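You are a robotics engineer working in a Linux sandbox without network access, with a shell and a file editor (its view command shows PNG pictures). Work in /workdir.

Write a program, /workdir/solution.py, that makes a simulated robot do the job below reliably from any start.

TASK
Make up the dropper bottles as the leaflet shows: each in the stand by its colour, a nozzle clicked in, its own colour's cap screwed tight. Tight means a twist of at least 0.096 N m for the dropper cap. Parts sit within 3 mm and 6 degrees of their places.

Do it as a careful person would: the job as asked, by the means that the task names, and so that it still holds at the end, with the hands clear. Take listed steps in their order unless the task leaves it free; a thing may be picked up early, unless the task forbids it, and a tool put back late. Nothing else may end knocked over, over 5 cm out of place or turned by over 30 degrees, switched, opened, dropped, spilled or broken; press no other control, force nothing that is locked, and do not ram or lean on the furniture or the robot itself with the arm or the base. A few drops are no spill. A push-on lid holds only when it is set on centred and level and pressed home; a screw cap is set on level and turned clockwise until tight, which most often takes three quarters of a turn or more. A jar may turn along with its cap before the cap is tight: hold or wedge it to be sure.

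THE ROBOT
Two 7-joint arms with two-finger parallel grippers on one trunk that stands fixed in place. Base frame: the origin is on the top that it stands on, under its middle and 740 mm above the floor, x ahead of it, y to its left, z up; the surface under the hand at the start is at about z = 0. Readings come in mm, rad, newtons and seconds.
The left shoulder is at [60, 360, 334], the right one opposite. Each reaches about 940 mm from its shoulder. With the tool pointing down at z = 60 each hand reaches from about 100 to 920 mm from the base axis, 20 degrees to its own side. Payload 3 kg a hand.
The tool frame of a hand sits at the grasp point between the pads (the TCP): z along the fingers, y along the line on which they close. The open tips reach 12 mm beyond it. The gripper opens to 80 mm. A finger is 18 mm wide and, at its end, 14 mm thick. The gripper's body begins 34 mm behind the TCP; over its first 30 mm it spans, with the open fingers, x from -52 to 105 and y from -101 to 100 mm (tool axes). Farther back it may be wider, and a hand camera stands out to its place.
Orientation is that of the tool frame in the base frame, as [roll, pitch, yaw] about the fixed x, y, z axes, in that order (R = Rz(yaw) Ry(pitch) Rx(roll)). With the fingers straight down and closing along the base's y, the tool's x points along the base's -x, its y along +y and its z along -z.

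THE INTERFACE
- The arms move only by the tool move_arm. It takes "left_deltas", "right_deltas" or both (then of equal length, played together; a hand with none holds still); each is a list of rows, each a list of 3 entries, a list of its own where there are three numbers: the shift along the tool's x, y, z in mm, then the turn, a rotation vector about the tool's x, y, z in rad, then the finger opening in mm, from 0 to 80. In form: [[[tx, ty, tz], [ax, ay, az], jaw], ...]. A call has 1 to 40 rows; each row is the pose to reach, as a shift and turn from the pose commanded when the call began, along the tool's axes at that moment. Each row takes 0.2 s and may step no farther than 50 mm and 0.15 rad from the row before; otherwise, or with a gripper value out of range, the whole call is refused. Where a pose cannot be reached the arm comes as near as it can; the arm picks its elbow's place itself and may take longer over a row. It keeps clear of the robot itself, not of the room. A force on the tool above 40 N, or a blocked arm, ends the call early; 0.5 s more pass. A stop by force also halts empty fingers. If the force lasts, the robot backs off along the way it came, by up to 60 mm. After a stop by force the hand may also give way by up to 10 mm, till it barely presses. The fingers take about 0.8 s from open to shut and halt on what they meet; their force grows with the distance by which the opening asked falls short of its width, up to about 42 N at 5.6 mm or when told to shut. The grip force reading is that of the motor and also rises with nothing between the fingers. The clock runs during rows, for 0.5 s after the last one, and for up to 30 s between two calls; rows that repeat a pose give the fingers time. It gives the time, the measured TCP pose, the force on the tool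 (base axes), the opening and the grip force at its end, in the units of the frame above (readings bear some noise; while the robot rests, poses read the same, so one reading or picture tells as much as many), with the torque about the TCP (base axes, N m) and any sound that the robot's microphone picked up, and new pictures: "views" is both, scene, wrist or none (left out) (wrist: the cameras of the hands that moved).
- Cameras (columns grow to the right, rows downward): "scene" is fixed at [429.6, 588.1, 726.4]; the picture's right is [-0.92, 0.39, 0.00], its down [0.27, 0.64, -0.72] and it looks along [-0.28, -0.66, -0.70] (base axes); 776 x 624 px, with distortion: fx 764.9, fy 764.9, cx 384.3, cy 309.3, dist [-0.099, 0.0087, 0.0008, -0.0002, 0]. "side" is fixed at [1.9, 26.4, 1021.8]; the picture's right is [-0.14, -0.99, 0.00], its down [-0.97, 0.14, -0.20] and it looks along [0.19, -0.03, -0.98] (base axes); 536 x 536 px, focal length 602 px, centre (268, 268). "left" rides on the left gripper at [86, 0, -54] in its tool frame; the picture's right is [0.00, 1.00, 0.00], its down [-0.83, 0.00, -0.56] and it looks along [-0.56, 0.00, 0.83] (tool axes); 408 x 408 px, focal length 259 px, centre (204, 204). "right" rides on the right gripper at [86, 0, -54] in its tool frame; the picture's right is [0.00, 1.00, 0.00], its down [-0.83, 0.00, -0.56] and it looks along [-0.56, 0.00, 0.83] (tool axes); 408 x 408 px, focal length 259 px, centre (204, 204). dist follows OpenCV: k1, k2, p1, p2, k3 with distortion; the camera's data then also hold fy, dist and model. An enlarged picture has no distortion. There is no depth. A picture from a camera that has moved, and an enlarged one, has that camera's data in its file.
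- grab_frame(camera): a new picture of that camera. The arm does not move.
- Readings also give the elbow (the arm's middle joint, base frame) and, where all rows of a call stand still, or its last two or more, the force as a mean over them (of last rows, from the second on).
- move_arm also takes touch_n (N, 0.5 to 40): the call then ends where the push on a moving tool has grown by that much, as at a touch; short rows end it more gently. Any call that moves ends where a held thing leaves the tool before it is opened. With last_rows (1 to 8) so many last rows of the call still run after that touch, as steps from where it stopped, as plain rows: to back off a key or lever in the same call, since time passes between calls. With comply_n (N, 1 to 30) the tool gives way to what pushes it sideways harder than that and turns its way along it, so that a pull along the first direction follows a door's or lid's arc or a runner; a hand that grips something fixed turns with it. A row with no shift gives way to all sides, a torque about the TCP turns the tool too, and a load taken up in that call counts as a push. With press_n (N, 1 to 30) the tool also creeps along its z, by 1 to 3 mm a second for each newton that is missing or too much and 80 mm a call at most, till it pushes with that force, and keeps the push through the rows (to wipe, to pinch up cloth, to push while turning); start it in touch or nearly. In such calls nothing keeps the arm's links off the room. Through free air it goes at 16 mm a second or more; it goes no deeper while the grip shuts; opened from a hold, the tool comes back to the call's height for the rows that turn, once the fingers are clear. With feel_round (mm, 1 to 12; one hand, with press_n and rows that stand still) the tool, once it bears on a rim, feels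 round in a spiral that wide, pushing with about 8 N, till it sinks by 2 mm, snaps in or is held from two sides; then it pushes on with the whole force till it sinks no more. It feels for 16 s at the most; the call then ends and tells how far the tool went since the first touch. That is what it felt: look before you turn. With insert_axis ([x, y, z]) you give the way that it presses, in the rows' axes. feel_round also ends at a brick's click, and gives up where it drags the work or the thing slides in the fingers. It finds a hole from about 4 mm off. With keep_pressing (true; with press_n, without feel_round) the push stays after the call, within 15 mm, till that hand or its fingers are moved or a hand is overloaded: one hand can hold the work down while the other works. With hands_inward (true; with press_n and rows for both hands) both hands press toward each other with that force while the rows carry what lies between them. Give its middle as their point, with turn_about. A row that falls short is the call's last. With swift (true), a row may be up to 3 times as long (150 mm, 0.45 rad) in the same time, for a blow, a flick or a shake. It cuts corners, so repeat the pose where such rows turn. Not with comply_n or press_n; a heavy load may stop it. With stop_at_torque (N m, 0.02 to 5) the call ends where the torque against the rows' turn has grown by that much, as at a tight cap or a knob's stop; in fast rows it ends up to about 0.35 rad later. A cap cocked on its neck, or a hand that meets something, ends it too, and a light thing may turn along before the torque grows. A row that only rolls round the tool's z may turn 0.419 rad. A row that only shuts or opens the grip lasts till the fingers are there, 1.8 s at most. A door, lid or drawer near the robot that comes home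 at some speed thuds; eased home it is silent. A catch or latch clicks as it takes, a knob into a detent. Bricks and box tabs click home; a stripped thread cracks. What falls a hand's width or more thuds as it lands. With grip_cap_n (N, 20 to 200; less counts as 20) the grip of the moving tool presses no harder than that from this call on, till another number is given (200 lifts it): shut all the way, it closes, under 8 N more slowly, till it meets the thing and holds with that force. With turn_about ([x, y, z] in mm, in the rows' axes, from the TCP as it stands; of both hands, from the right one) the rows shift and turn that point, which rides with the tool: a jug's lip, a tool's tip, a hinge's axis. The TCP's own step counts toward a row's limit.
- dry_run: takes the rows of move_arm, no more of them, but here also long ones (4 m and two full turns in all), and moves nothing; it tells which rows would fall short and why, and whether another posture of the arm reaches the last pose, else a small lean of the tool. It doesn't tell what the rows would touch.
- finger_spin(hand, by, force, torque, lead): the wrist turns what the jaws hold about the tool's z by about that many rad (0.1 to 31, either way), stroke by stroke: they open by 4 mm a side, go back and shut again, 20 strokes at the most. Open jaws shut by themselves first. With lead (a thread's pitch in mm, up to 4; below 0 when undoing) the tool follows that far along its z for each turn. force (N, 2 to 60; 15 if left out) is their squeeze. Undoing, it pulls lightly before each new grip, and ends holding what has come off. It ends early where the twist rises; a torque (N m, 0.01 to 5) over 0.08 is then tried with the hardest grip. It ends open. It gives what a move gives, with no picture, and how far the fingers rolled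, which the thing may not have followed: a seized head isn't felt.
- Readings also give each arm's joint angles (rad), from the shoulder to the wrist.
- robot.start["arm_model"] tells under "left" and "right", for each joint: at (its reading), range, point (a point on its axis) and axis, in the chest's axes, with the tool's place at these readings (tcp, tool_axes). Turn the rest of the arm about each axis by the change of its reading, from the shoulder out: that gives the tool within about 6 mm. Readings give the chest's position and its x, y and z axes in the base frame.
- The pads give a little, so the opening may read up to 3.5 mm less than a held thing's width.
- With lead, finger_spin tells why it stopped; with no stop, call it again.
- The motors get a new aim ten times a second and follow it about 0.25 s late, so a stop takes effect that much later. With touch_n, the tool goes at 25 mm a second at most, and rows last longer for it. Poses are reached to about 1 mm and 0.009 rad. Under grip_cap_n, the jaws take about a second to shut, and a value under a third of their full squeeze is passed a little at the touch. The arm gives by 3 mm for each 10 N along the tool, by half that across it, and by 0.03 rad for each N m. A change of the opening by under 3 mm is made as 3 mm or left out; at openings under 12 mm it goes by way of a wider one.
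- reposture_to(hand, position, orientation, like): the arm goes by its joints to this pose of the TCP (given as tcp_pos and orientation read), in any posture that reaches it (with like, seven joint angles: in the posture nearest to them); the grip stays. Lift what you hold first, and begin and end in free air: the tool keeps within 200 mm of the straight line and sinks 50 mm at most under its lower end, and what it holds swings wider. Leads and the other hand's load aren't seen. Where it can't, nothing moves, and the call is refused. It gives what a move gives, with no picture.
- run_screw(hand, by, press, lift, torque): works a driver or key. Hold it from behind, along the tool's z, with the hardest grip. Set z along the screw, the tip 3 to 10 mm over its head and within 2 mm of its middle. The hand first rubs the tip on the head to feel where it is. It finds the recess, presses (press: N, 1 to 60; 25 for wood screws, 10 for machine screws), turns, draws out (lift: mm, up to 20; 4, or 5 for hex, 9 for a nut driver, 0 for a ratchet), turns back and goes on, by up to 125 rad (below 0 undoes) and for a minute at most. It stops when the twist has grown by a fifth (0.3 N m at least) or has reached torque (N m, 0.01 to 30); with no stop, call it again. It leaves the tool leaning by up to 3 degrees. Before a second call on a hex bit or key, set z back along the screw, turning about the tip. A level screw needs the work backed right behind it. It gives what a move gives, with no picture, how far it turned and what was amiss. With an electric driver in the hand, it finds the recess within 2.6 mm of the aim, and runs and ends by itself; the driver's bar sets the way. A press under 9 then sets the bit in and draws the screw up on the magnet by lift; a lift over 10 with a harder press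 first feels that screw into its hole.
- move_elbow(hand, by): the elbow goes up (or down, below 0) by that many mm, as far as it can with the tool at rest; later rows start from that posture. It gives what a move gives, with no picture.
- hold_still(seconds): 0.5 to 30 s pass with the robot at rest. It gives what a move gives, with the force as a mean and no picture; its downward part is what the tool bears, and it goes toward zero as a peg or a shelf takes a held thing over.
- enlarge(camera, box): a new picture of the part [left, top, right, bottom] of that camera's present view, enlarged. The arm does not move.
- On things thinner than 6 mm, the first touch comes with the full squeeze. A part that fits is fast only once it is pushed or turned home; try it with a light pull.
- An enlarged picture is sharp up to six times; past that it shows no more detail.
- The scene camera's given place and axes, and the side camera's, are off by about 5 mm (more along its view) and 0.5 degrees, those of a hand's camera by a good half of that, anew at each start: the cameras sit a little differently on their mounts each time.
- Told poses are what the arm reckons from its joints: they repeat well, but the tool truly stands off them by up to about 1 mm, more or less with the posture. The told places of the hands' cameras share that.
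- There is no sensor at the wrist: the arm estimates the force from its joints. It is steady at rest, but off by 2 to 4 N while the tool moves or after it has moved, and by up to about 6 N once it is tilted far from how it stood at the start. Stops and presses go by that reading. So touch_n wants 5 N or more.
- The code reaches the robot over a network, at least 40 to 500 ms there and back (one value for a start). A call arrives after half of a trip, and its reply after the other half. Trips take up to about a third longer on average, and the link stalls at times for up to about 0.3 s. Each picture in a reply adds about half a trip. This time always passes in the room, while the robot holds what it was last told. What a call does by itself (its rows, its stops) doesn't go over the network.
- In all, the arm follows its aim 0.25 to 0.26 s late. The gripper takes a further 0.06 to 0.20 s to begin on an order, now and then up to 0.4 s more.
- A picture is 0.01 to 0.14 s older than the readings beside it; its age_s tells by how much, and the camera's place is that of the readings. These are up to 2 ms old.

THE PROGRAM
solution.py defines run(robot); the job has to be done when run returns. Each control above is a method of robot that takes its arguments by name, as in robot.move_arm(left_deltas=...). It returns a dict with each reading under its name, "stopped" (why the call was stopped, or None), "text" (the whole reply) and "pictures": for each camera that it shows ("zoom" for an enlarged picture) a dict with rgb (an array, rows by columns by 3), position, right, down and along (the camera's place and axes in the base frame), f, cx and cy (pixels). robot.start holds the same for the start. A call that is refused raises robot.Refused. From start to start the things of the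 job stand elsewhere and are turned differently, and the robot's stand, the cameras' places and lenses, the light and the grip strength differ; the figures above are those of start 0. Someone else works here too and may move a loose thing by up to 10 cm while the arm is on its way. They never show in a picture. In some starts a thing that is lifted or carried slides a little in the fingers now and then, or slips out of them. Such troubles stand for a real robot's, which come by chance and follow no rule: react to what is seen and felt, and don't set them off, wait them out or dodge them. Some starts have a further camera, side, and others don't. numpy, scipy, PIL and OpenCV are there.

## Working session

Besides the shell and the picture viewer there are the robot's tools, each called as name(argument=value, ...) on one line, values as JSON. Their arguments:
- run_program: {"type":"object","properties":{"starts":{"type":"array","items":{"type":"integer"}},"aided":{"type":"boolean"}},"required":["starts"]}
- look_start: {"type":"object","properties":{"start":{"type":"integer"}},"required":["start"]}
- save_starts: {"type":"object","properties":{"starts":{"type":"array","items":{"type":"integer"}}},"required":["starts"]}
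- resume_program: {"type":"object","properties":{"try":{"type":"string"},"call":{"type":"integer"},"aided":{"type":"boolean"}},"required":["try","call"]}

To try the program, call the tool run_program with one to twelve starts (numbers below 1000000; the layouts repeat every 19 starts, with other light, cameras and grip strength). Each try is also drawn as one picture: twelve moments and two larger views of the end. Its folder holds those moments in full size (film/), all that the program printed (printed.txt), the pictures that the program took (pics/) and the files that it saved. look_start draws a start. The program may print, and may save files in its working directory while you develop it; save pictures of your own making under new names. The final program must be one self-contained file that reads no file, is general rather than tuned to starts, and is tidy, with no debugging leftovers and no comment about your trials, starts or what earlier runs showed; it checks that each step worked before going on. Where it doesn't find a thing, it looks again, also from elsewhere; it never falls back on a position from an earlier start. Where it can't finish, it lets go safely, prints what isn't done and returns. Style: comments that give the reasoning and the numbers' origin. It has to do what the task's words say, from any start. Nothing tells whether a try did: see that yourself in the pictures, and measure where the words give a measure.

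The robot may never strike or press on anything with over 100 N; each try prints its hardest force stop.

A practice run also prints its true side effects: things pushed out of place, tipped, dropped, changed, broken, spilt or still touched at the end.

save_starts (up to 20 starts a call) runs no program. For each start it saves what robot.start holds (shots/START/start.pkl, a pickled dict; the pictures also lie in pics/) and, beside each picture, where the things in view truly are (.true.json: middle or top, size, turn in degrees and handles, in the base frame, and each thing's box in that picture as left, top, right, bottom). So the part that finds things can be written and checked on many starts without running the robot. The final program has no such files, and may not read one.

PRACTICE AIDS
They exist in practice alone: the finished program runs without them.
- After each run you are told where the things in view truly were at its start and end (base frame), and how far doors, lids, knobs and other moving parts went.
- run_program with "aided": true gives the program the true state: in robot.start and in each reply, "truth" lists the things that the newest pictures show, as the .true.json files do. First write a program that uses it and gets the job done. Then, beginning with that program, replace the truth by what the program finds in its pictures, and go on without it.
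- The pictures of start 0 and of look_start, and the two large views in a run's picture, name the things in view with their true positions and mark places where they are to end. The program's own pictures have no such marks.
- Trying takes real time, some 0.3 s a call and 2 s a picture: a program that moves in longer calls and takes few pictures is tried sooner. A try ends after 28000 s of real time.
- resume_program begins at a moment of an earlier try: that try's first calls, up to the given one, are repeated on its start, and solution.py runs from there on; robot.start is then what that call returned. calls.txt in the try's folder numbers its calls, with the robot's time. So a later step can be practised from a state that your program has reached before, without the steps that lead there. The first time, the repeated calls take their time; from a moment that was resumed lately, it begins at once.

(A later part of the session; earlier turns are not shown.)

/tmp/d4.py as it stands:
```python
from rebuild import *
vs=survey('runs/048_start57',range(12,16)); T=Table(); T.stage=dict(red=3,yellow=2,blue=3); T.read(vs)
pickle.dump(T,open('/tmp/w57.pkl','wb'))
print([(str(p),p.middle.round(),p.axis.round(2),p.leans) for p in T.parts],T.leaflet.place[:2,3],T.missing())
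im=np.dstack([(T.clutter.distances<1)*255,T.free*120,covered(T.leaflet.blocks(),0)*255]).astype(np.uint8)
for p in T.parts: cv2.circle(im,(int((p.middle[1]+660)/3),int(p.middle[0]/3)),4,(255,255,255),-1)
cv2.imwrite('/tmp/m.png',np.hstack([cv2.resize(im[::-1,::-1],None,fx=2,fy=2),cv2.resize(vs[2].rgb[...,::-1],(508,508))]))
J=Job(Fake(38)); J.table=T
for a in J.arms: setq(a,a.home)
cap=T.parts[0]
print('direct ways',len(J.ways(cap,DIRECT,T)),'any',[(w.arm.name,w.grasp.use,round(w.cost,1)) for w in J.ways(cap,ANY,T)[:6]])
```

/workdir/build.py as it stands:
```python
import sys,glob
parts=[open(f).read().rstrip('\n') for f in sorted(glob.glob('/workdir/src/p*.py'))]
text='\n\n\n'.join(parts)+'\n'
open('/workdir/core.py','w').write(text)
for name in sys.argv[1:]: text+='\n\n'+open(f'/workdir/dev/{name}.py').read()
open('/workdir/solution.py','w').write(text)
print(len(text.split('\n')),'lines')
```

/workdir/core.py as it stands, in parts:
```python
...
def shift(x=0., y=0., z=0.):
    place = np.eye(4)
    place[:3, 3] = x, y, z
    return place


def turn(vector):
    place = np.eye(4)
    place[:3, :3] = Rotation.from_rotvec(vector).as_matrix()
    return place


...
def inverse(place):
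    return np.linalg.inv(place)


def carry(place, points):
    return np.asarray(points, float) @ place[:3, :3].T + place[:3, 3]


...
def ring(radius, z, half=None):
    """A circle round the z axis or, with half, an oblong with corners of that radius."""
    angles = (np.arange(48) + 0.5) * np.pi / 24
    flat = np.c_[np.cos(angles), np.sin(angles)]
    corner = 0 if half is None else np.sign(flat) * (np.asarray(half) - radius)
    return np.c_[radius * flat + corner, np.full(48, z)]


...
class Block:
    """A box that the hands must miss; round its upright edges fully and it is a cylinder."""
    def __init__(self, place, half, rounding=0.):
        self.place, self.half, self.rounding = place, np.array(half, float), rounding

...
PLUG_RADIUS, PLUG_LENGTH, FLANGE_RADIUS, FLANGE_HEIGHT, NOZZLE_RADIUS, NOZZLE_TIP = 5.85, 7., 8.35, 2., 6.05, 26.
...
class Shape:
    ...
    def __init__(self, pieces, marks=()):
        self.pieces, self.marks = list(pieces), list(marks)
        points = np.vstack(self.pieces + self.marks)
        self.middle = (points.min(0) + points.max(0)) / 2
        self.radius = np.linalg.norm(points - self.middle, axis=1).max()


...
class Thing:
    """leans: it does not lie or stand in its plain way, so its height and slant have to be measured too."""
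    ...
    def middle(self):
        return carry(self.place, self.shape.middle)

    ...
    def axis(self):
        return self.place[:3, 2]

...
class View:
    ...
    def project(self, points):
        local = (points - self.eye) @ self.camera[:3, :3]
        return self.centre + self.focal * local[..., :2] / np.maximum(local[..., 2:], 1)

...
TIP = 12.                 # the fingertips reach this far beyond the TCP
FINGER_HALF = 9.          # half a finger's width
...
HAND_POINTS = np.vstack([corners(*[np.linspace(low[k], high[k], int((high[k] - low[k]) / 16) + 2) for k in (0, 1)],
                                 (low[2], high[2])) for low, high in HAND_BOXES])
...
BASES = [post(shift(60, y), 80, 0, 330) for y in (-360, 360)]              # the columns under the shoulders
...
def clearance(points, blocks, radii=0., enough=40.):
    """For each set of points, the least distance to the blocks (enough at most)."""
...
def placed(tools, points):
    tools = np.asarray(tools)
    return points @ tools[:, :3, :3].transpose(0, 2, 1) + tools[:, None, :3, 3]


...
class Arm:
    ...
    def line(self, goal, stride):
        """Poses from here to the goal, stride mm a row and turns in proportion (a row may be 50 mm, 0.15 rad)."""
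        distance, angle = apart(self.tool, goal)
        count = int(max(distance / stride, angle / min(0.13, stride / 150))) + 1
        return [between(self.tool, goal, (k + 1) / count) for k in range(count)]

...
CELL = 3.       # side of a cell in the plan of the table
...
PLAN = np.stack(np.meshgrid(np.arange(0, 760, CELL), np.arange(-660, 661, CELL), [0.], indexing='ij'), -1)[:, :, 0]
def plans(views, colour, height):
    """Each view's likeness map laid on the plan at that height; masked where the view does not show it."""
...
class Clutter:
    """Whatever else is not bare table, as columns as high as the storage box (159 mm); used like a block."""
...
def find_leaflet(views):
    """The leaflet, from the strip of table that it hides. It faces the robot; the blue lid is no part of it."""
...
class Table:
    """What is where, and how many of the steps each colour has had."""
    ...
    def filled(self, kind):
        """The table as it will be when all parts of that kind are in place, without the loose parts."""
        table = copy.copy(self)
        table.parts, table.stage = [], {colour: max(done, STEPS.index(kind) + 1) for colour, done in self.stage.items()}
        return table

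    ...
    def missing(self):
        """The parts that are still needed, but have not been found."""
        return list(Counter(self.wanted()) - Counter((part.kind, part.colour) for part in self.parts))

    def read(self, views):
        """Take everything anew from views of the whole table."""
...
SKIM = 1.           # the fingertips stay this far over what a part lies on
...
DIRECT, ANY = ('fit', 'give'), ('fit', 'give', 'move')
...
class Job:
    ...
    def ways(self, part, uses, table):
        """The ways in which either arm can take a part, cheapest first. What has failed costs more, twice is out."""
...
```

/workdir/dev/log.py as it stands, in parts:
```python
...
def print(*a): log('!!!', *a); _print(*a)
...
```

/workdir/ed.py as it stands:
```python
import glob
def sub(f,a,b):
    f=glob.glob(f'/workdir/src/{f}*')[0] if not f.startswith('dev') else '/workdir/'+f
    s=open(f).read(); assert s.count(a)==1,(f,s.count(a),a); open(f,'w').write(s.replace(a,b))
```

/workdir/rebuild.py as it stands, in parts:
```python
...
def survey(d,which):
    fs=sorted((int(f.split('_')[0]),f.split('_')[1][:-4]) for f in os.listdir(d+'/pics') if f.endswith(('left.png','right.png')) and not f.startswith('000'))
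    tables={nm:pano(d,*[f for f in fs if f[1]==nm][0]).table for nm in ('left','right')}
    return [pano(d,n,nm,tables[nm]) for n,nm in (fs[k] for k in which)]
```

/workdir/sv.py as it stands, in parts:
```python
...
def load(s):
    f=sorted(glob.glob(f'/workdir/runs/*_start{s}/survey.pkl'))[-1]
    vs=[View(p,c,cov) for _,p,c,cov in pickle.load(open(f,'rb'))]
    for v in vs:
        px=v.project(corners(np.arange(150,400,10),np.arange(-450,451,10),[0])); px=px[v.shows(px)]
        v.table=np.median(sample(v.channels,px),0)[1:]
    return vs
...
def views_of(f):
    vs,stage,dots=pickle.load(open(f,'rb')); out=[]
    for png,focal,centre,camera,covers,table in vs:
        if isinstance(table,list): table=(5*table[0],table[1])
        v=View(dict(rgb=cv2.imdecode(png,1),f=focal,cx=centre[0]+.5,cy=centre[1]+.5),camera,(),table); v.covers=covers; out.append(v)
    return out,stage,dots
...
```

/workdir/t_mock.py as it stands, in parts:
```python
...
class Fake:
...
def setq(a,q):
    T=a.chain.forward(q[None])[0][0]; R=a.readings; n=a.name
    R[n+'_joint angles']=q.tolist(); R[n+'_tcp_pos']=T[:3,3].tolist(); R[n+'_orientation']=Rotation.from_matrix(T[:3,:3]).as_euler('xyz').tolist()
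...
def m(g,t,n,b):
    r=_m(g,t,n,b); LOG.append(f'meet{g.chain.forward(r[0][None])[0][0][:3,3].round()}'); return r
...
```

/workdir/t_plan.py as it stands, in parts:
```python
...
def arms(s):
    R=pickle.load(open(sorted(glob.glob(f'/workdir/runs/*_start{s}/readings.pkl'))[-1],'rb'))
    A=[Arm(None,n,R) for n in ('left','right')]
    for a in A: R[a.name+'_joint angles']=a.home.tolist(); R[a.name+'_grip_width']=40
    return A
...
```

View /tmp/m.png

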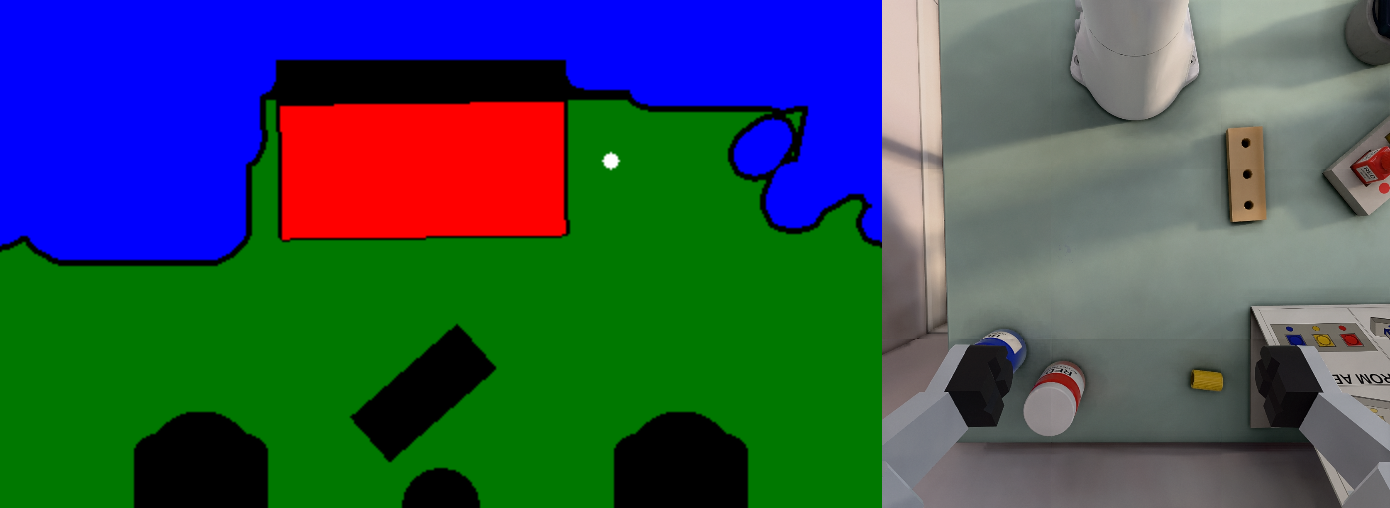

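```bash
cd /workdir && cat > /tmp/d5.py <<'E'
from t_mock import *
import core
bad=[(n,k,pl) for n,k,pl,ok in pickle.load(open('/tmp/moved1.pkl','rb')) if not ok]
cases=[(n,pickle.load(open(f'v/world{n}.pkl','rb')),Thing(k,pl,'red' if k!='nozzle' else None)) for n,k,pl in bad]
T=pickle.load(open('/tmp/w57.pkl','rb')); cases.append((38,T,T.parts[0]))
T=pickle.load(open('/tmp/w42.pkl','rb')); cases.append((42,T,[p for p in T.parts if str(p)=='yellow cap'][0]))
def pinch2(part,height,skew,lean,aside,tilt,half):
    tool=shift(*carry(part.place,(0,0,height)))@turn(Z*(part.azimuth+skew))
    tool=tool@shift(aside)@turn(Y*(np.pi+lean))@turn(X*tilt)
    tips=tool[2,3]+TIP*tool[2,2]-FINGER_HALF*abs(tool[2,0])-half*abs(tool[2,1])
    return inverse(part.place)@tool@shift(z=min((tips-SKIM)/abs(tool[2,2]),-4))
def make(allskew,tilts,asides):
    def mg(part):
        if part.kind=='bottle' and part.axis[2]>.9: return
        points=np.vstack([np.linspace(piece[:-48],piece[48:],12).reshape(-1,3)[::2] for piece in part.shape.pieces])
        skews=[s for s in np.arange(48)*np.pi/24 if allskew or part.kind=='nozzle' or abs(np.sin(2*s))<.52]
        height=FLANGE_HEIGHT if part.kind=='nozzle' else part.shape.middle[2]
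        for skew,lean,aside,tilt in itertools.product(skews,(-.8,-.6,-.45,-.3,-.15,0,.15,.3,.45,.6,.8),asides if part.kind=='cap' else (-5,0,5),tilts):
            hold=pinch2(part,height,skew,lean,aside,tilt,33 if part.kind=='cap' else 29)
            x,y,_=carry(inverse(hold),points).T; y=y[np.abs(x)<FINGER_HALF+1.5]
            if len(y) and np.ptp(y)<60: yield 'move',hold@shift(y=y.min()+np.ptp(y)/2),np.ptp(y),abs(lean)+abs(tilt)*4
    return mg
orig=core.moving_grasps; ob=Table.blocks
for n,T,q in cases:
    J=Job(Fake(n)); bare=copy.copy(T); bare.parts=[]; J.table=bare; row=[]
    for a in J.arms: setq(a,a.home)
    cells=(T.clutter.distances==0)&(PLAN[...,0]<T.leaflet.place[0,3]+185)
    C=copy.copy(T.clutter); C.distances=CELL*cv2.distanceTransform((~cells).astype(np.uint8),cv2.DIST_L2,5); bare.clutter=C
    def blocks(s,*but): return ob(s,*but)[:-1]+[Block(shift(s.leaflet.place[0,3]+725),(500,2000,2000))]
    Table.blocks=blocks
    for name,mg in (('wall',orig),('skew',make(1,[0],(-5,0,5))),('aside',make(0,[0],(-14,14))),('tilt',make(0,[-.25,.25],(-5,0,5))),('all',make(1,[-.25,.25],(-12,0,12)))):
        core.moving_grasps=mg; w=J.ways(q,ANY,bare); row.append(f'{name}:{round(w[0].cost,1) if w else "-"}')
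        if w and name=='wall': break
    print(n,q,q.middle[:2].round(),'leaflet',T.leaflet.place[:2,3].round(),*row,flush=True)
E
PYTHONPATH=.:$PYTHONPATH timeout 570 python /tmp/d5.py
```

```text
12 nozzle [64. 59.] leaflet [520.  77.] wall:- skew:- aside:- tilt:- all:-
14 red cap [ 153. -294.] leaflet [ 472. -111.] wall:- skew:- aside:- tilt:- all:-
14 red bottle [582. 161.] leaflet [ 472. -111.] wall:- skew:- aside:- tilt:- all:-
16 nozzle [79.  6.] leaflet [453. 116.] wall:- skew:- aside:- tilt:- all:-
26 nozzle [ 528. -162.] leaflet [475.  66.] wall:- skew:- aside:- tilt:4.7 all:4.7
27 red cap [ 632. -250.] leaflet [502. 138.] wall:- skew:- aside:- tilt:- all:-
30 red cap [ 575. -280.] leaflet [512. -10.] wall:- skew:- aside:- tilt:- all:-
30 red cap [ 566. -274.] leaflet [512. -10.] wall:- skew:- aside:- tilt:- all:-
33 red bottle [557. 154.] leaflet [ 472. -113.] wall:- skew:- aside:- tilt:- all:-
33 red bottle [527. 174.] leaflet [ 472. -113.] wall:- skew:- aside:- tilt:- all:-
34 nozzle [ 11. 157.] leaflet [510. 203.] wall:- skew:- aside:- tilt:1.8 all:1.8
35 nozzle [70. -3.] leaflet [454. 116.] wall:- skew:- aside:- tilt:- all:-
38 yellow cap [ 521. -253.] leaflet [410.  26.] wall:1.6
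42 yellow cap [ 66. -31.] leaflet [444.  71.] wall:- skew:- aside:- tilt:- all:-
```

```bash
cd /workdir && cat > /tmp/e5.py <<'E'
from ed import sub
sub('p5', '''    def __init__(self, views, known):
        """known: the cells of things that are accounted for. Patches under 57 mm wide are left out: they are parts."""
''', '''    def __init__(self, views, known, edge):
        """known: the cells of things that are accounted for. edge: the x beyond which the table may have ended.

        Patches under 57 mm wide are left out: they are parts.
        """
''')
sub('p5', '''        self.distances = CELL * cv2.distanceTransform(1 - cells, cv2.DIST_L2, 5)
''', '''        cells[PLAN[..., 0] > edge] = 0
        self.distances = CELL * cv2.distanceTransform(1 - cells, cv2.DIST_L2, 5)
''')
sub('p5', '''Clutter(views, known)
''', '''Clutter(views, known, leaflet.place[0, 3] + 180)
''')
sub('p5', '''        """A wall stands 45 mm or more behind the leaflet. Until that is found, it counts from as near as it can be."""
''', '''        """All that a hand must miss, with the wall.

        The leaflet's foot takes 184 mm of the table, and the wall stands 50 mm behind the table; 9 mm are kept spare.
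        Until the leaflet is found, the wall counts from as near as it can be.
        """
''')
sub('p5', '''self.leaflet.place[0, 3] + 215 if''', '''self.leaflet.place[0, 3] + 225 if''')
E
PYTHONPATH=.:$PYTHONPATH python /tmp/e5.py; python build.py; PYTHONPATH=.:$PYTHONPATH timeout 400 python /tmp/d4.py; cat > /tmp/d6.py <<'E'
from sv import *
import glob
ims=[]
for s in (38,44,39,43,46,50):
    f=sorted(glob.glob(f'runs/*_start{s}/survey1.pkl'))[-1]; vs,_,_=views_of(f); L=find_leaflet(vs); x0=L.place[0,3]
    g=(1-plans(vs,'any',0)).max(0).filled(0); yl=L.place[1,3]
    j=int((yl-260+660)/3); col=g[:,j-6:j+6].mean(1); edge=3*np.nonzero(col>.6)[0].max()
    print(s,'leaflet origin',round(x0),'table edge',edge,'diff',round(edge-x0))
    v=vs[2]; im=v.rgb[...,::-1].copy()
    for dx,c in ((225,(0,255,0)),):
        p=v.project(np.array([(x0+dx,-2500,-740),(x0+dx,-300,-740)])).astype(int); cv2.line(im,tuple(p[0].tolist()),tuple(p[1].tolist()),c,1)
    ims.append(cv2.resize(im[560:1000,0:300],None,fx=.7,fy=.7,interpolation=cv2.INTER_AREA))
cv2.imwrite('/tmp/m.png',np.hstack(ims))
E
PYTHONPATH=.:$PYTHONPATH python /tmp/d6.py
```

```text
2167 lines
[('yellow cap', array([ 521., -253.,   13.]), array([-0.09, -1.  , -0.  ]), False)] [409.94  25.71] []
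direct ways 0 any [('right', 'move', np.float64(1.6)), ('right', 'move', np.float64(1.7)), ('right', 'move', np.float64(1.8)), ('right', 'move', np.float64(2.0)), ('right', 'move', np.float64(2.0)), ('right', 'move', np.float64(2.1))]
38 leaflet origin 409 table edge 627 diff 218
44 leaflet origin 517 table edge 726 diff 209
39 leaflet origin 496 table edge 723 diff 227
43 leaflet origin 469 table edge 723 diff 254
46 leaflet origin 501 table edge 726 diff 225
50 leaflet origin 519 table edge 726 diff 207
```

View /tmp/m.png

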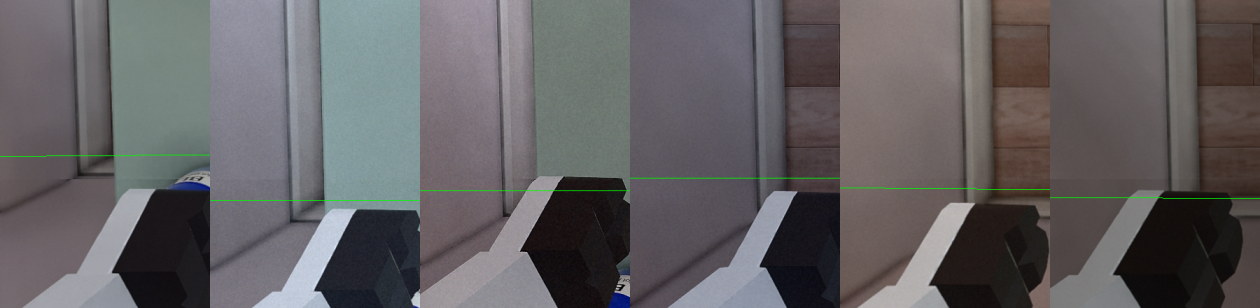

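```bash
cd /workdir && cat > /tmp/e6.py <<'E'
from ed import sub
sub('p5', '''        The leaflet's foot takes 184 mm of the table, and the wall stands 50 mm behind the table; 9 mm are kept spare.
        Until the leaflet is found, the wall counts from as near as it can be.
''', '''        The leaflet stands 205 mm or more from the table's far edge, and the wall 25 mm behind that; 5 mm are spare.
        Until the leaflet is found, the wall counts from as near as it can be.
''')
sub('p5', '''edge: the x beyond which the table may have ended.''', '''edge: the x beyond which only the wall counts.''')
E
PYTHONPATH=.:$PYTHONPATH python /tmp/e6.py; python build.py; awk 'length>120{print FILENAME": "FNR": "length}' src/p*.py; timeout 500 python -u t_mock.py q 19 27 2>&1 | tail -8; rm -rf src_bak_049; cp -r src src_bak_049; cmp core.py solution.py && echo same
```

```text
2167 lines
there is no free way for the left arm; planning anew
== 19 ok 53 
   yellow cap[ 257. -365.] l:move/32/2.6 >>>PUT[ 460. -320.] 
   nozzle[ 137. -170.] l:move/33/3.8 >>>PUT[300.  80.] 
   nozzle[326. -87.] l:move/17/1.8 >>>>>>PUT[300. 120.] 
== 27 ok 39 
   nozzle[356. -54.] l:move/32/3.8 >>>>PUT[ 340. -360.] 
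same
```

run_program(starts=[76,63,65,66,68,69])

```text
start 76: the program ran to its end; ended at 2234 s after 2024 calls; force stops 0; side effects: none; picture: runs/049_start76/film.png
truly, at the start (base frame, mm): bottle stand middle [172.0, 28.0, 13.0], turned 131.0 degrees; paint bottle middle [129.0, 237.0, 39.0], turned 61.0 degrees; paint bottle middle [321.0, 211.0, 39.0], turned 42.0 degrees; paint bottle middle [238.0, 222.0, 39.0], turned -115.0 degrees; dropper nozzle middle [138.0, -169.0, 6.0], turned 164.0 degrees; dropper cap middle [357.0, -293.0, 13.0], turned -48.0 degrees; dropper nozzle middle [327.0, -87.0, 6.0], turned 26.0 degrees; dropper cap middle [257.0, -365.0, 13.0], turned 110.0 degrees; dropper nozzle middle [367.0, -227.0, 6.0], turned -22.0 degrees; dropper cap middle [253.0, -273.0, 13.0], turned 103.0 degrees; dropper leaflet middle [503.0, 30.0, 133.0], turned -89.0 degrees; paint pot middle [530.0, -470.0, 44.0], turned -93.0 degrees; box lid middle [495.0, 460.0, 147.0], turned -90.0 degrees; paint pot middle [480.0, -560.0, 44.0], turned -66.0 degrees; nozzle holder middle [213.0, -195.0, 8.0], turned -86.0 degrees; storage box middle [495.0, 460.0, 76.0], turned -90.0 degrees
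truly, at the end (base frame, mm): bottle stand middle [172.0, 28.0, 13.0], turned 131.0 degrees; paint bottle middle [207.0, -26.0, 43.0], turned 41.0 degrees; paint bottle middle [164.0, 22.0, 43.0], turned -50.0 degrees; paint bottle middle [123.0, 70.0, 43.0], turned -49.0 degrees; dropper nozzle middle [123.0, 70.0, 92.0], turned 55.0 degrees; dropper cap middle [207.0, -26.0, 90.0], turned 64.0 degrees; dropper nozzle middle [207.0, -26.0, 92.0], turned 163.0 degrees; dropper cap middle [164.0, 22.0, 90.0], turned 87.0 degrees; dropper nozzle middle [164.0, 22.0, 92.0], turned -128.0 degrees; dropper cap middle [182.0, -334.0, 13.0], turned -118.0 degrees
the nozzle slipped out of the left hand; looking again
the yellow bottle has slid in the right hand; planning anew
the yellow bottle slipped out of the right hand; looking again
the yellow bottle slipped out of the right hand; looking again
the blue cap is no longer where it was; looking again
the left arm fell short by 45 mm and 0.00 rad; planning anew
the blue cap cannot be taken as planned; planning anew
there is no way to take the blue cap; looking again
the blue cap cannot be taken as planned; planning anew
there is no way to take the blue cap; looking again
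the left arm cannot get to its place; looking again
there is no way to take the blue cap; looking again
the blue cap cannot be taken as planned; planning anew
there is no way to take the blue cap; looking again
the left arm cannot get to its place; looking again
there is no way to take the blue cap; looking again
the blue cap cannot be taken as planned; planning anew
there is no way to take the blue cap; looking again
the blue cap cannot be taken as planned; planning anew
there is no way to take the blue cap; looking again
Not done: blue cap

start 63: the program ran to its end; ended at 1529 s after 1066 calls; force stops 0; side effects: none; picture: runs/049_start63/film.png
truly, at the start (base frame, mm): bottle stand middle [257.0, 11.0, 13.0], turned -154.0 degrees; paint bottle middle [90.0, 156.0, 39.0], turned -97.0 degrees; paint bottle middle [446.0, 189.0, 39.0], turned -82.0 degrees; paint bottle middle [287.0, 207.0, 39.0], turned 149.0 degrees; dropper nozzle middle [417.0, 10.0, 6.0], turned 158.0 degrees; dropper cap middle [488.0, -328.0, 13.0], turned 4.0 degrees; dropper nozzle middle [456.0, -127.0, 6.0], turned -50.0 degrees; dropper cap middle [206.0, -234.0, 13.0], turned 48.0 degrees; dropper nozzle middle [476.0, -268.0, 6.0], turned -62.0 degrees; dropper cap middle [378.0, -305.0, 13.0], turned -96.0 degrees; dropper leaflet middle [609.0, 6.0, 133.0], turned -88.0 degrees; box lid middle [595.0, 460.0, 147.0], turned -90.0 degrees; storage box middle [595.0, 460.0, 76.0], turned -90.0 degrees; nozzle holder middle [330.0, -175.0, 8.0], turned -90.0 degrees; paint pot middle [630.0, -470.0, 44.0], turned -93.0 degrees; paint pot middle [580.0, -560.0, 44.0], turned -66.0 degrees
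truly, at the end (base frame, mm): bottle stand middle [258.0, 11.0, 13.0], turned -154.0 degrees; paint bottle middle [320.0, 30.0, 43.0], turned -156.0 degrees; paint bottle middle [263.0, 2.0, 43.0], turned -156.0 degrees; paint bottle middle [205.0, -26.0, 43.0], turned -156.0 degrees; dropper nozzle middle [263.0, 2.0, 92.0], turned 142.0 degrees; dropper cap middle [320.0, 30.0, 90.0], turned -157.0 degrees; dropper nozzle middle [320.0, 30.0, 92.0], turned -159.0 degrees; dropper cap middle [263.0, 2.0, 90.0], turned 54.0 degrees; dropper nozzle middle [205.0, -26.0, 92.0], turned 156.0 degrees; dropper cap middle [205.0, -26.0, 90.0], turned -158.0 degrees
the red cap is no longer where it was; looking again
the yellow bottle has slid in the right hand; planning anew
All three bottles are made up.

start 65: the program ran to its end; ended at 1583 s after 995 calls; force stops 0; side effects: none; picture: runs/049_start65/film.png
truly, at the start (base frame, mm): bottle stand middle [308.0, 86.0, 13.0], turned -114.0 degrees; paint bottle middle [171.0, 193.0, 39.0], turned -74.0 degrees; paint bottle middle [406.0, 269.0, 39.0], turned 73.0 degrees; paint bottle middle [272.0, 264.0, 39.0], turned -114.0 degrees; dropper nozzle middle [285.0, -229.0, 6.0], turned -44.0 degrees; dropper cap middle [547.0, -246.0, 13.0], turned 102.0 degrees; dropper nozzle middle [281.0, -77.0, 26.0], turned -86.0 degrees; dropper cap middle [180.0, -154.0, 13.0], turned -73.0 degrees; dropper nozzle middle [355.0, -53.0, 6.0], turned 23.0 degrees; dropper cap middle [391.0, -204.0, 13.0], turned -80.0 degrees; dropper leaflet middle [592.0, 145.0, 133.0], turned -85.0 degrees; paint pot middle [630.0, -370.0, 44.0], turned -93.0 degrees; paint pot middle [580.0, -460.0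, 44.0], turned -66.0 degrees; box lid middle [595.0, 560.0, 147.0], turned -90.0 degrees; storage box middle [595.0, 560.0, 76.0], turned -90.0 degrees; nozzle holder middle [281.0, -77.0, 8.0], turned -86.0 degrees
truly, at the end (base frame, mm): bottle stand middle [309.0, 88.0, 13.0], turned -114.0 degrees; paint bottle middle [345.0, 142.0, 43.0], turned 66.0 degrees; paint bottle middle [318.0, 84.0, 43.0], turned 155.0 degrees; paint bottle middle [292.0, 25.0, 43.0], turned -24.0 degrees; dropper nozzle middle [345.0, 142.0, 92.0], turned -145.0 degrees; dropper cap middle [345.0, 142.0, 90.0], turned 65.0 degrees; dropper nozzle middle [292.0, 25.0, 92.0], turned -80.0 degrees; dropper cap middle [318.0, 84.0, 90.0], turned 78.0 degrees; dropper nozzle middle [318.0, 84.0, 92.0], turned -115.0 degrees; dropper cap middle [292.0, 25.0, 90.0], turned 60.0 degrees
All three bottles are made up.

start 66: the program ran to its end; ended at 2057 s after 1193 calls; force stops 0; side effects: none; picture: runs/049_start66/film.png
truly, at the start (base frame, mm): bottle stand middle [325.0, 23.0, 13.0], turned -88.0 degrees; paint bottle middle [216.0, 211.0, 39.0], turned 15.0 degrees; paint bottle middle [436.0, 146.0, 39.0], turned -48.0 degrees; paint bottle middle [202.0, 101.0, 39.0], turned 1.0 degrees; dropper nozzle middle [188.0, -147.0, 6.0], turned -147.0 degrees; dropper cap middle [442.0, -261.0, 13.0], turned 107.0 degrees; dropper nozzle middle [344.0, -138.0, 6.0], turned 80.0 degrees; dropper cap middle [226.0, -269.0, 13.0], turned 174.0 degrees; dropper nozzle middle [423.0, -107.0, 6.0], turned -78.0 degrees; dropper cap middle [449.0, -333.0, 13.0], turned 112.0 degrees; dropper leaflet middle [589.0, 44.0, 133.0], turned -89.0 degrees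; paint pot middle [630.0, -470.0, 44.0], turned -93.0 degrees; box lid middle [595.0, 460.0, 147.0], turned -90.0 degrees; paint pot middle [580.0, -560.0, 44.0], turned -66.0 degrees; storage box middle [595.0, 460.0, 76.0], turned -90.0 degrees; nozzle holder middle [340.0, -180.0, 8.0], turned -90.0 degrees
truly, at the end (base frame, mm): bottle stand middle [326.0, 26.0, 13.0], turned -88.0 degrees; paint bottle middle [334.0, 90.0, 43.0], turned 2.0 degrees; paint bottle middle [336.0, 27.0, 43.0], turned 2.0 degrees; paint bottle middle [338.0, -38.0, 43.0], turned 92.0 degrees; dropper nozzle middle [334.0, 90.0, 92.0], turned -176.0 degrees; dropper cap middle [334.0, 90.0, 90.0], turned 62.0 degrees; dropper nozzle middle [338.0, -38.0, 92.0], turned 94.0 degrees; dropper cap middle [336.0, 27.0, 90.0], turned 47.0 degrees; dropper nozzle middle [336.0, 27.0, 92.0], turned -177.0 degrees; dropper cap middle [338.0, -38.0, 90.0], turned 47.0 degrees
the nozzle slipped out of the left hand; looking again
the yellow bottle has slid in the right hand; planning anew
the yellow bottle has slid in the right hand; planning anew
the yellow cap cannot be taken as planned; planning anew
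All three bottles are made up.

start 68: the program ran to its end; ended at 1424 s after 1017 calls; force stops 0; side effects: none; picture: runs/049_start68/film.png
truly, at the start (base frame, mm): bottle stand middle [257.0, -13.0, 13.0], turned 15.0 degrees; paint bottle middle [185.0, 174.0, 39.0], turned 67.0 degrees; paint bottle middle [416.0, 88.0, 39.0], turned 156.0 degrees; paint bottle middle [255.0, 145.0, 39.0], turned -48.0 degrees; dropper nozzle middle [228.0, -269.0, 6.0], turned 69.0 degrees; dropper cap middle [528.0, -289.0, 13.0], turned 120.0 degrees; dropper nozzle middle [392.0, -309.0, 6.0], turned -124.0 degrees; dropper cap middle [174.0, -201.0, 13.0], turned -47.0 degrees; dropper nozzle middle [421.0, -79.0, 6.0], turned 81.0 degrees; dropper cap middle [398.0, -357.0, 13.0], turned -22.0 degrees; dropper leaflet middle [604.0, -15.0, 133.0], turned -93.0 degrees; paint pot middle [630.0, -520.0, 44.0], turned -93.0 degrees; paint pot middle [580.0, -610.0, 44.0], turned -66.0 degrees; nozzle holder middle [330.0, -225.0, 8.0], turned -90.0 degrees; box lid middle [595.0, 410.0, 147.0], turned -90.0 degrees
truly, at the end (base frame, mm): bottle stand middle [258.0, -14.0, 13.0], turned 15.0 degrees; paint bottle middle [194.0, -21.0, 43.0], turned 104.0 degrees; paint bottle middle [256.0, -5.0, 43.0], turned 103.0 degrees; paint bottle middle [317.0, 12.0, 43.0], turned -167.0 degrees; dropper nozzle middle [317.0, 12.0, 92.0], turned 178.0 degrees; dropper cap middle [194.0, -22.0, 90.0], turned -151.0 degrees; dropper nozzle middle [256.0, -5.0, 92.0], turned 178.0 degrees; dropper cap middle [256.0, -5.0, 90.0], turned -166.0 degrees; dropper nozzle middle [194.0, -22.0, 92.0], turned 136.0 degrees; dropper cap middle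 [317.0, 12.0, 90.0], turned -138.0 degrees
the left arm fell short by 14 mm and 0.06 rad; planning anew
the left arm fell short by 13 mm and 0.02 rad; planning anew
the left arm fell short by 6 mm and 0.11 rad; planning anew
All three bottles are made up.

start 69: the program ran to its end; ended at 1323 s after 990 calls; force stops 0; side effects: none; picture: runs/049_start69/film.png
truly, at the start (base frame, mm): bottle stand middle [257.0, 141.0, 13.0], turned -175.0 degrees; paint bottle middle [359.0, 272.0, 39.0], turned 120.0 degrees; paint bottle middle [411.0, 148.0, 39.0], turned -79.0 degrees; paint bottle middle [267.0, 267.0, 39.0], turned -159.0 degrees; dropper nozzle middle [106.0, 35.0, 6.0], turned -163.0 degrees; dropper cap middle [415.0, -178.0, 13.0], turned 22.0 degrees; dropper nozzle middle [302.0, 30.0, 26.0], turned -88.0 degrees; dropper cap middle [201.0, -87.0, 13.0], turned -15.0 degrees; dropper nozzle middle [469.0, -21.0, 6.0], turned -3.0 degrees; dropper cap middle [320.0, -99.0, 13.0], turned -96.0 degrees; box lid middle [595.0, 560.0, 147.0], turned -90.0 degrees; storage box middle [595.0, 560.0, 76.0], turned -90.0 degrees; dropper leaflet middle [610.0, 79.0, 133.0], turned -90.0 degrees; paint pot middle [630.0, -370.0, 44.0], turned -93.0 degrees; nozzle holder middle [302.0, 30.0, 8.0], turned -88.0 degrees
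truly, at the end (base frame, mm): bottle stand middle [257.0, 143.0, 13.0], turned -175.0 degrees; paint bottle middle [322.0, 138.0, 43.0], turned 4.0 degrees; paint bottle middle [258.0, 133.0, 43.0], turned -86.0 degrees; paint bottle middle [194.0, 128.0, 43.0], turned 4.0 degrees; dropper nozzle middle [322.0, 138.0, 92.0], turned -132.0 degrees; dropper cap middle [322.0, 138.0, 90.0], turned 64.0 degrees; dropper nozzle middle [194.0, 128.0, 92.0], turned -70.0 degrees; dropper cap middle [258.0, 133.0, 90.0], turned 66.0 degrees; dropper nozzle middle [258.0, 133.0, 92.0], turned -162.0 degrees; dropper cap middle [194.0, 128.0, 90.0], turned 78.0 degrees
All three bottles are made up.
```

```bash
cd /workdir; cat dev/guard.py; grep -l "guard\|dry" runs/*/printed.txt runs/*/log.txt 2>/dev/null | head; ls runs | grep -E "^04[0]"; for d in runs/040*; do head -c 2500 $d/printed.txt; done
```

```text
def run(robot):
    import pickle, re
    np.set_printoptions(precision=2, suppress=True, linewidth=170)
    R = pickle.load(open('/workdir/runs/039_start19/readings.pkl', 'rb')); R.update(robot.hold_still(seconds=0.5))
    L, Rr = Arm(robot, 'left', R), Arm(robot, 'right', R)
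    out = {'stop': L.joints}
    b, r = L.chain.balls(L.joints[None]); print('at stop: max x of balls', (b[0, :, 0] + r).round(), 'hand', placed([L.tool], HAND_POINTS)[..., 0].max())
    L.move(shift(-100, 0, 0) @ L.tool)
    L.repose(np.array([L.home]))
    L.grip(0)
    L.repose(L.chain.solve([pointing_down(480, 150, 450, -1.0)])[0])
    L.play(L.line(shift(220) @ L.tool, 8), touch_n=7); L.rest()
    print('wall touch', L.tool[:3, 3], placed([L.tool], finger_points(0))[..., 0].max(), L.force)
    L.move(shift(-150) @ L.tool)
    L.grip(38)
    rng = np.random.default_rng(0); data = []
    for yaw in (0, 1.2, -1.2, 2.4, -2.4):
        L.repose(L.chain.solve([pointing_down(350, -100, 380, 0) @ turn(Z * yaw)])[0])
        L.repose(L.chain.solve([pointing_down(340, -200, 150, 0) @ turn(Z * yaw)], L.joints)[0]); L.rest()
        for k in range(90):
            a = rng.uniform(-0.2, 1.5)
            far = shift(60 + 290 * np.cos(a), -360 + 290 * np.sin(a), rng.uniform(10, 150))
            tilt = rng.normal(0, 0.25, 3) * (1, 1, 0) * (k % 2)
            far[:3, :3] = (turn(tilt) @ L.tool @ turn(Z * rng.uniform(-0.6, 0.6)))[:3, :3]
            poses = [far] + [shift(*-heading(a) * d) @ far for d in range(5, 200, 5)]
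            steps = inverse(L.tool) @ np.array(poses)
            rows = [[s[:3, 3].tolist(), rotation_of(s).tolist(), 38.] for s in steps]
            try: t = robot.dry_run(left_deltas=rows)['text']
            except robot.Refused as e: t = str(e)
            if k < 1 and yaw == 0: print(t[:900])
            data.append((L.joints, Rr.joints, np.array(poses), t))
    out['data'] = data
    pickle.dump(out, open('guard.pkl', 'wb'))
040_start19
at stop: max x of balls [624. 635. 644. 584. 488. 387. 296. 220.] hand 617.1544830430611
wall touch [634.7 149.9 449.7] 649.6844502502233 [0.7 0.7 0.6]
left hand would fall short: row 19, 20, 21, 22, 23, 24, 25, 26, 27, 28, 29, 30, 31, 32, 33, 34, 35, 36, 37, 38, 39, 40 (row 19: the arm would meet the robot's body; short by 6.0 mm and 0.0 rad; no clear posture reaches the last pose from here)
```

```bash
cd /workdir && cat > /tmp/d7.py <<'E'
from rebuild import *
d='runs/049_start76'; n=len([f for f in os.listdir(d+'/pics') if f.endswith(('left.png','right.png')) and not f.startswith('000')])
vs=survey(d,range(n-4,n)); T=Table(); T.stage=dict(red=3,yellow=3,blue=2); T.read(vs)
pickle.dump(T,open('/tmp/w76.pkl','wb'))
print([(str(p),p.middle.round(),p.axis.round(2),p.leans) for p in T.parts],T.missing())
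J=Job(Fake(38)); J.table=T
for a in J.arms: setq(a,a.home)
cap=T.parts[0]
for w in J.ways(cap,ANY,T)[:40:4]:
    t=cap.place@w.grasp.hold; print(w.arm.name,w.grasp.use,round(w.cost,1),t[:3,3].round(),'z',t[:3,2].round(2),'x',t[:3,0].round(2),'base room',clearance(placed([t],HAND_POINTS),BASES).round())
print(J.arms[1].chain.low,J.arms[1].chain.high,J.arms[1].chain.points.round())
v=vs[2]; im=v.rgb[...,::-1].copy()
for z in (0,140):
    for p in v.project(ring(80,z)+(60,-360,0)): cv2.circle(im,tuple(p.astype(int).tolist()),2,(0,255,0) if z==0 else (0,0,255),-1)
cv2.imwrite('/tmp/m.png',im[0:520,300:950])
E
PYTHONPATH=.:$PYTHONPATH timeout 400 python /tmp/d7.py
```

```text
[('blue cap', array([ 179., -333.,   14.]), array([-0.87,  0.5 ,  0.  ]), False)] []
[-2.86 -1.73 -2.86  0.1  -2.86 -0.58 -3.65] [2.86 1.73 2.86 3.04 2.86 3.12 2.08] [[  60. -360.  334.]
 [  60. -360.  334.]
 [  -7. -357.  643.]
 [  74. -360.  660.]
 [ 429. -373.  492.]
 [ 429. -373.  492.]
 [ 517. -376.  385.]]
```

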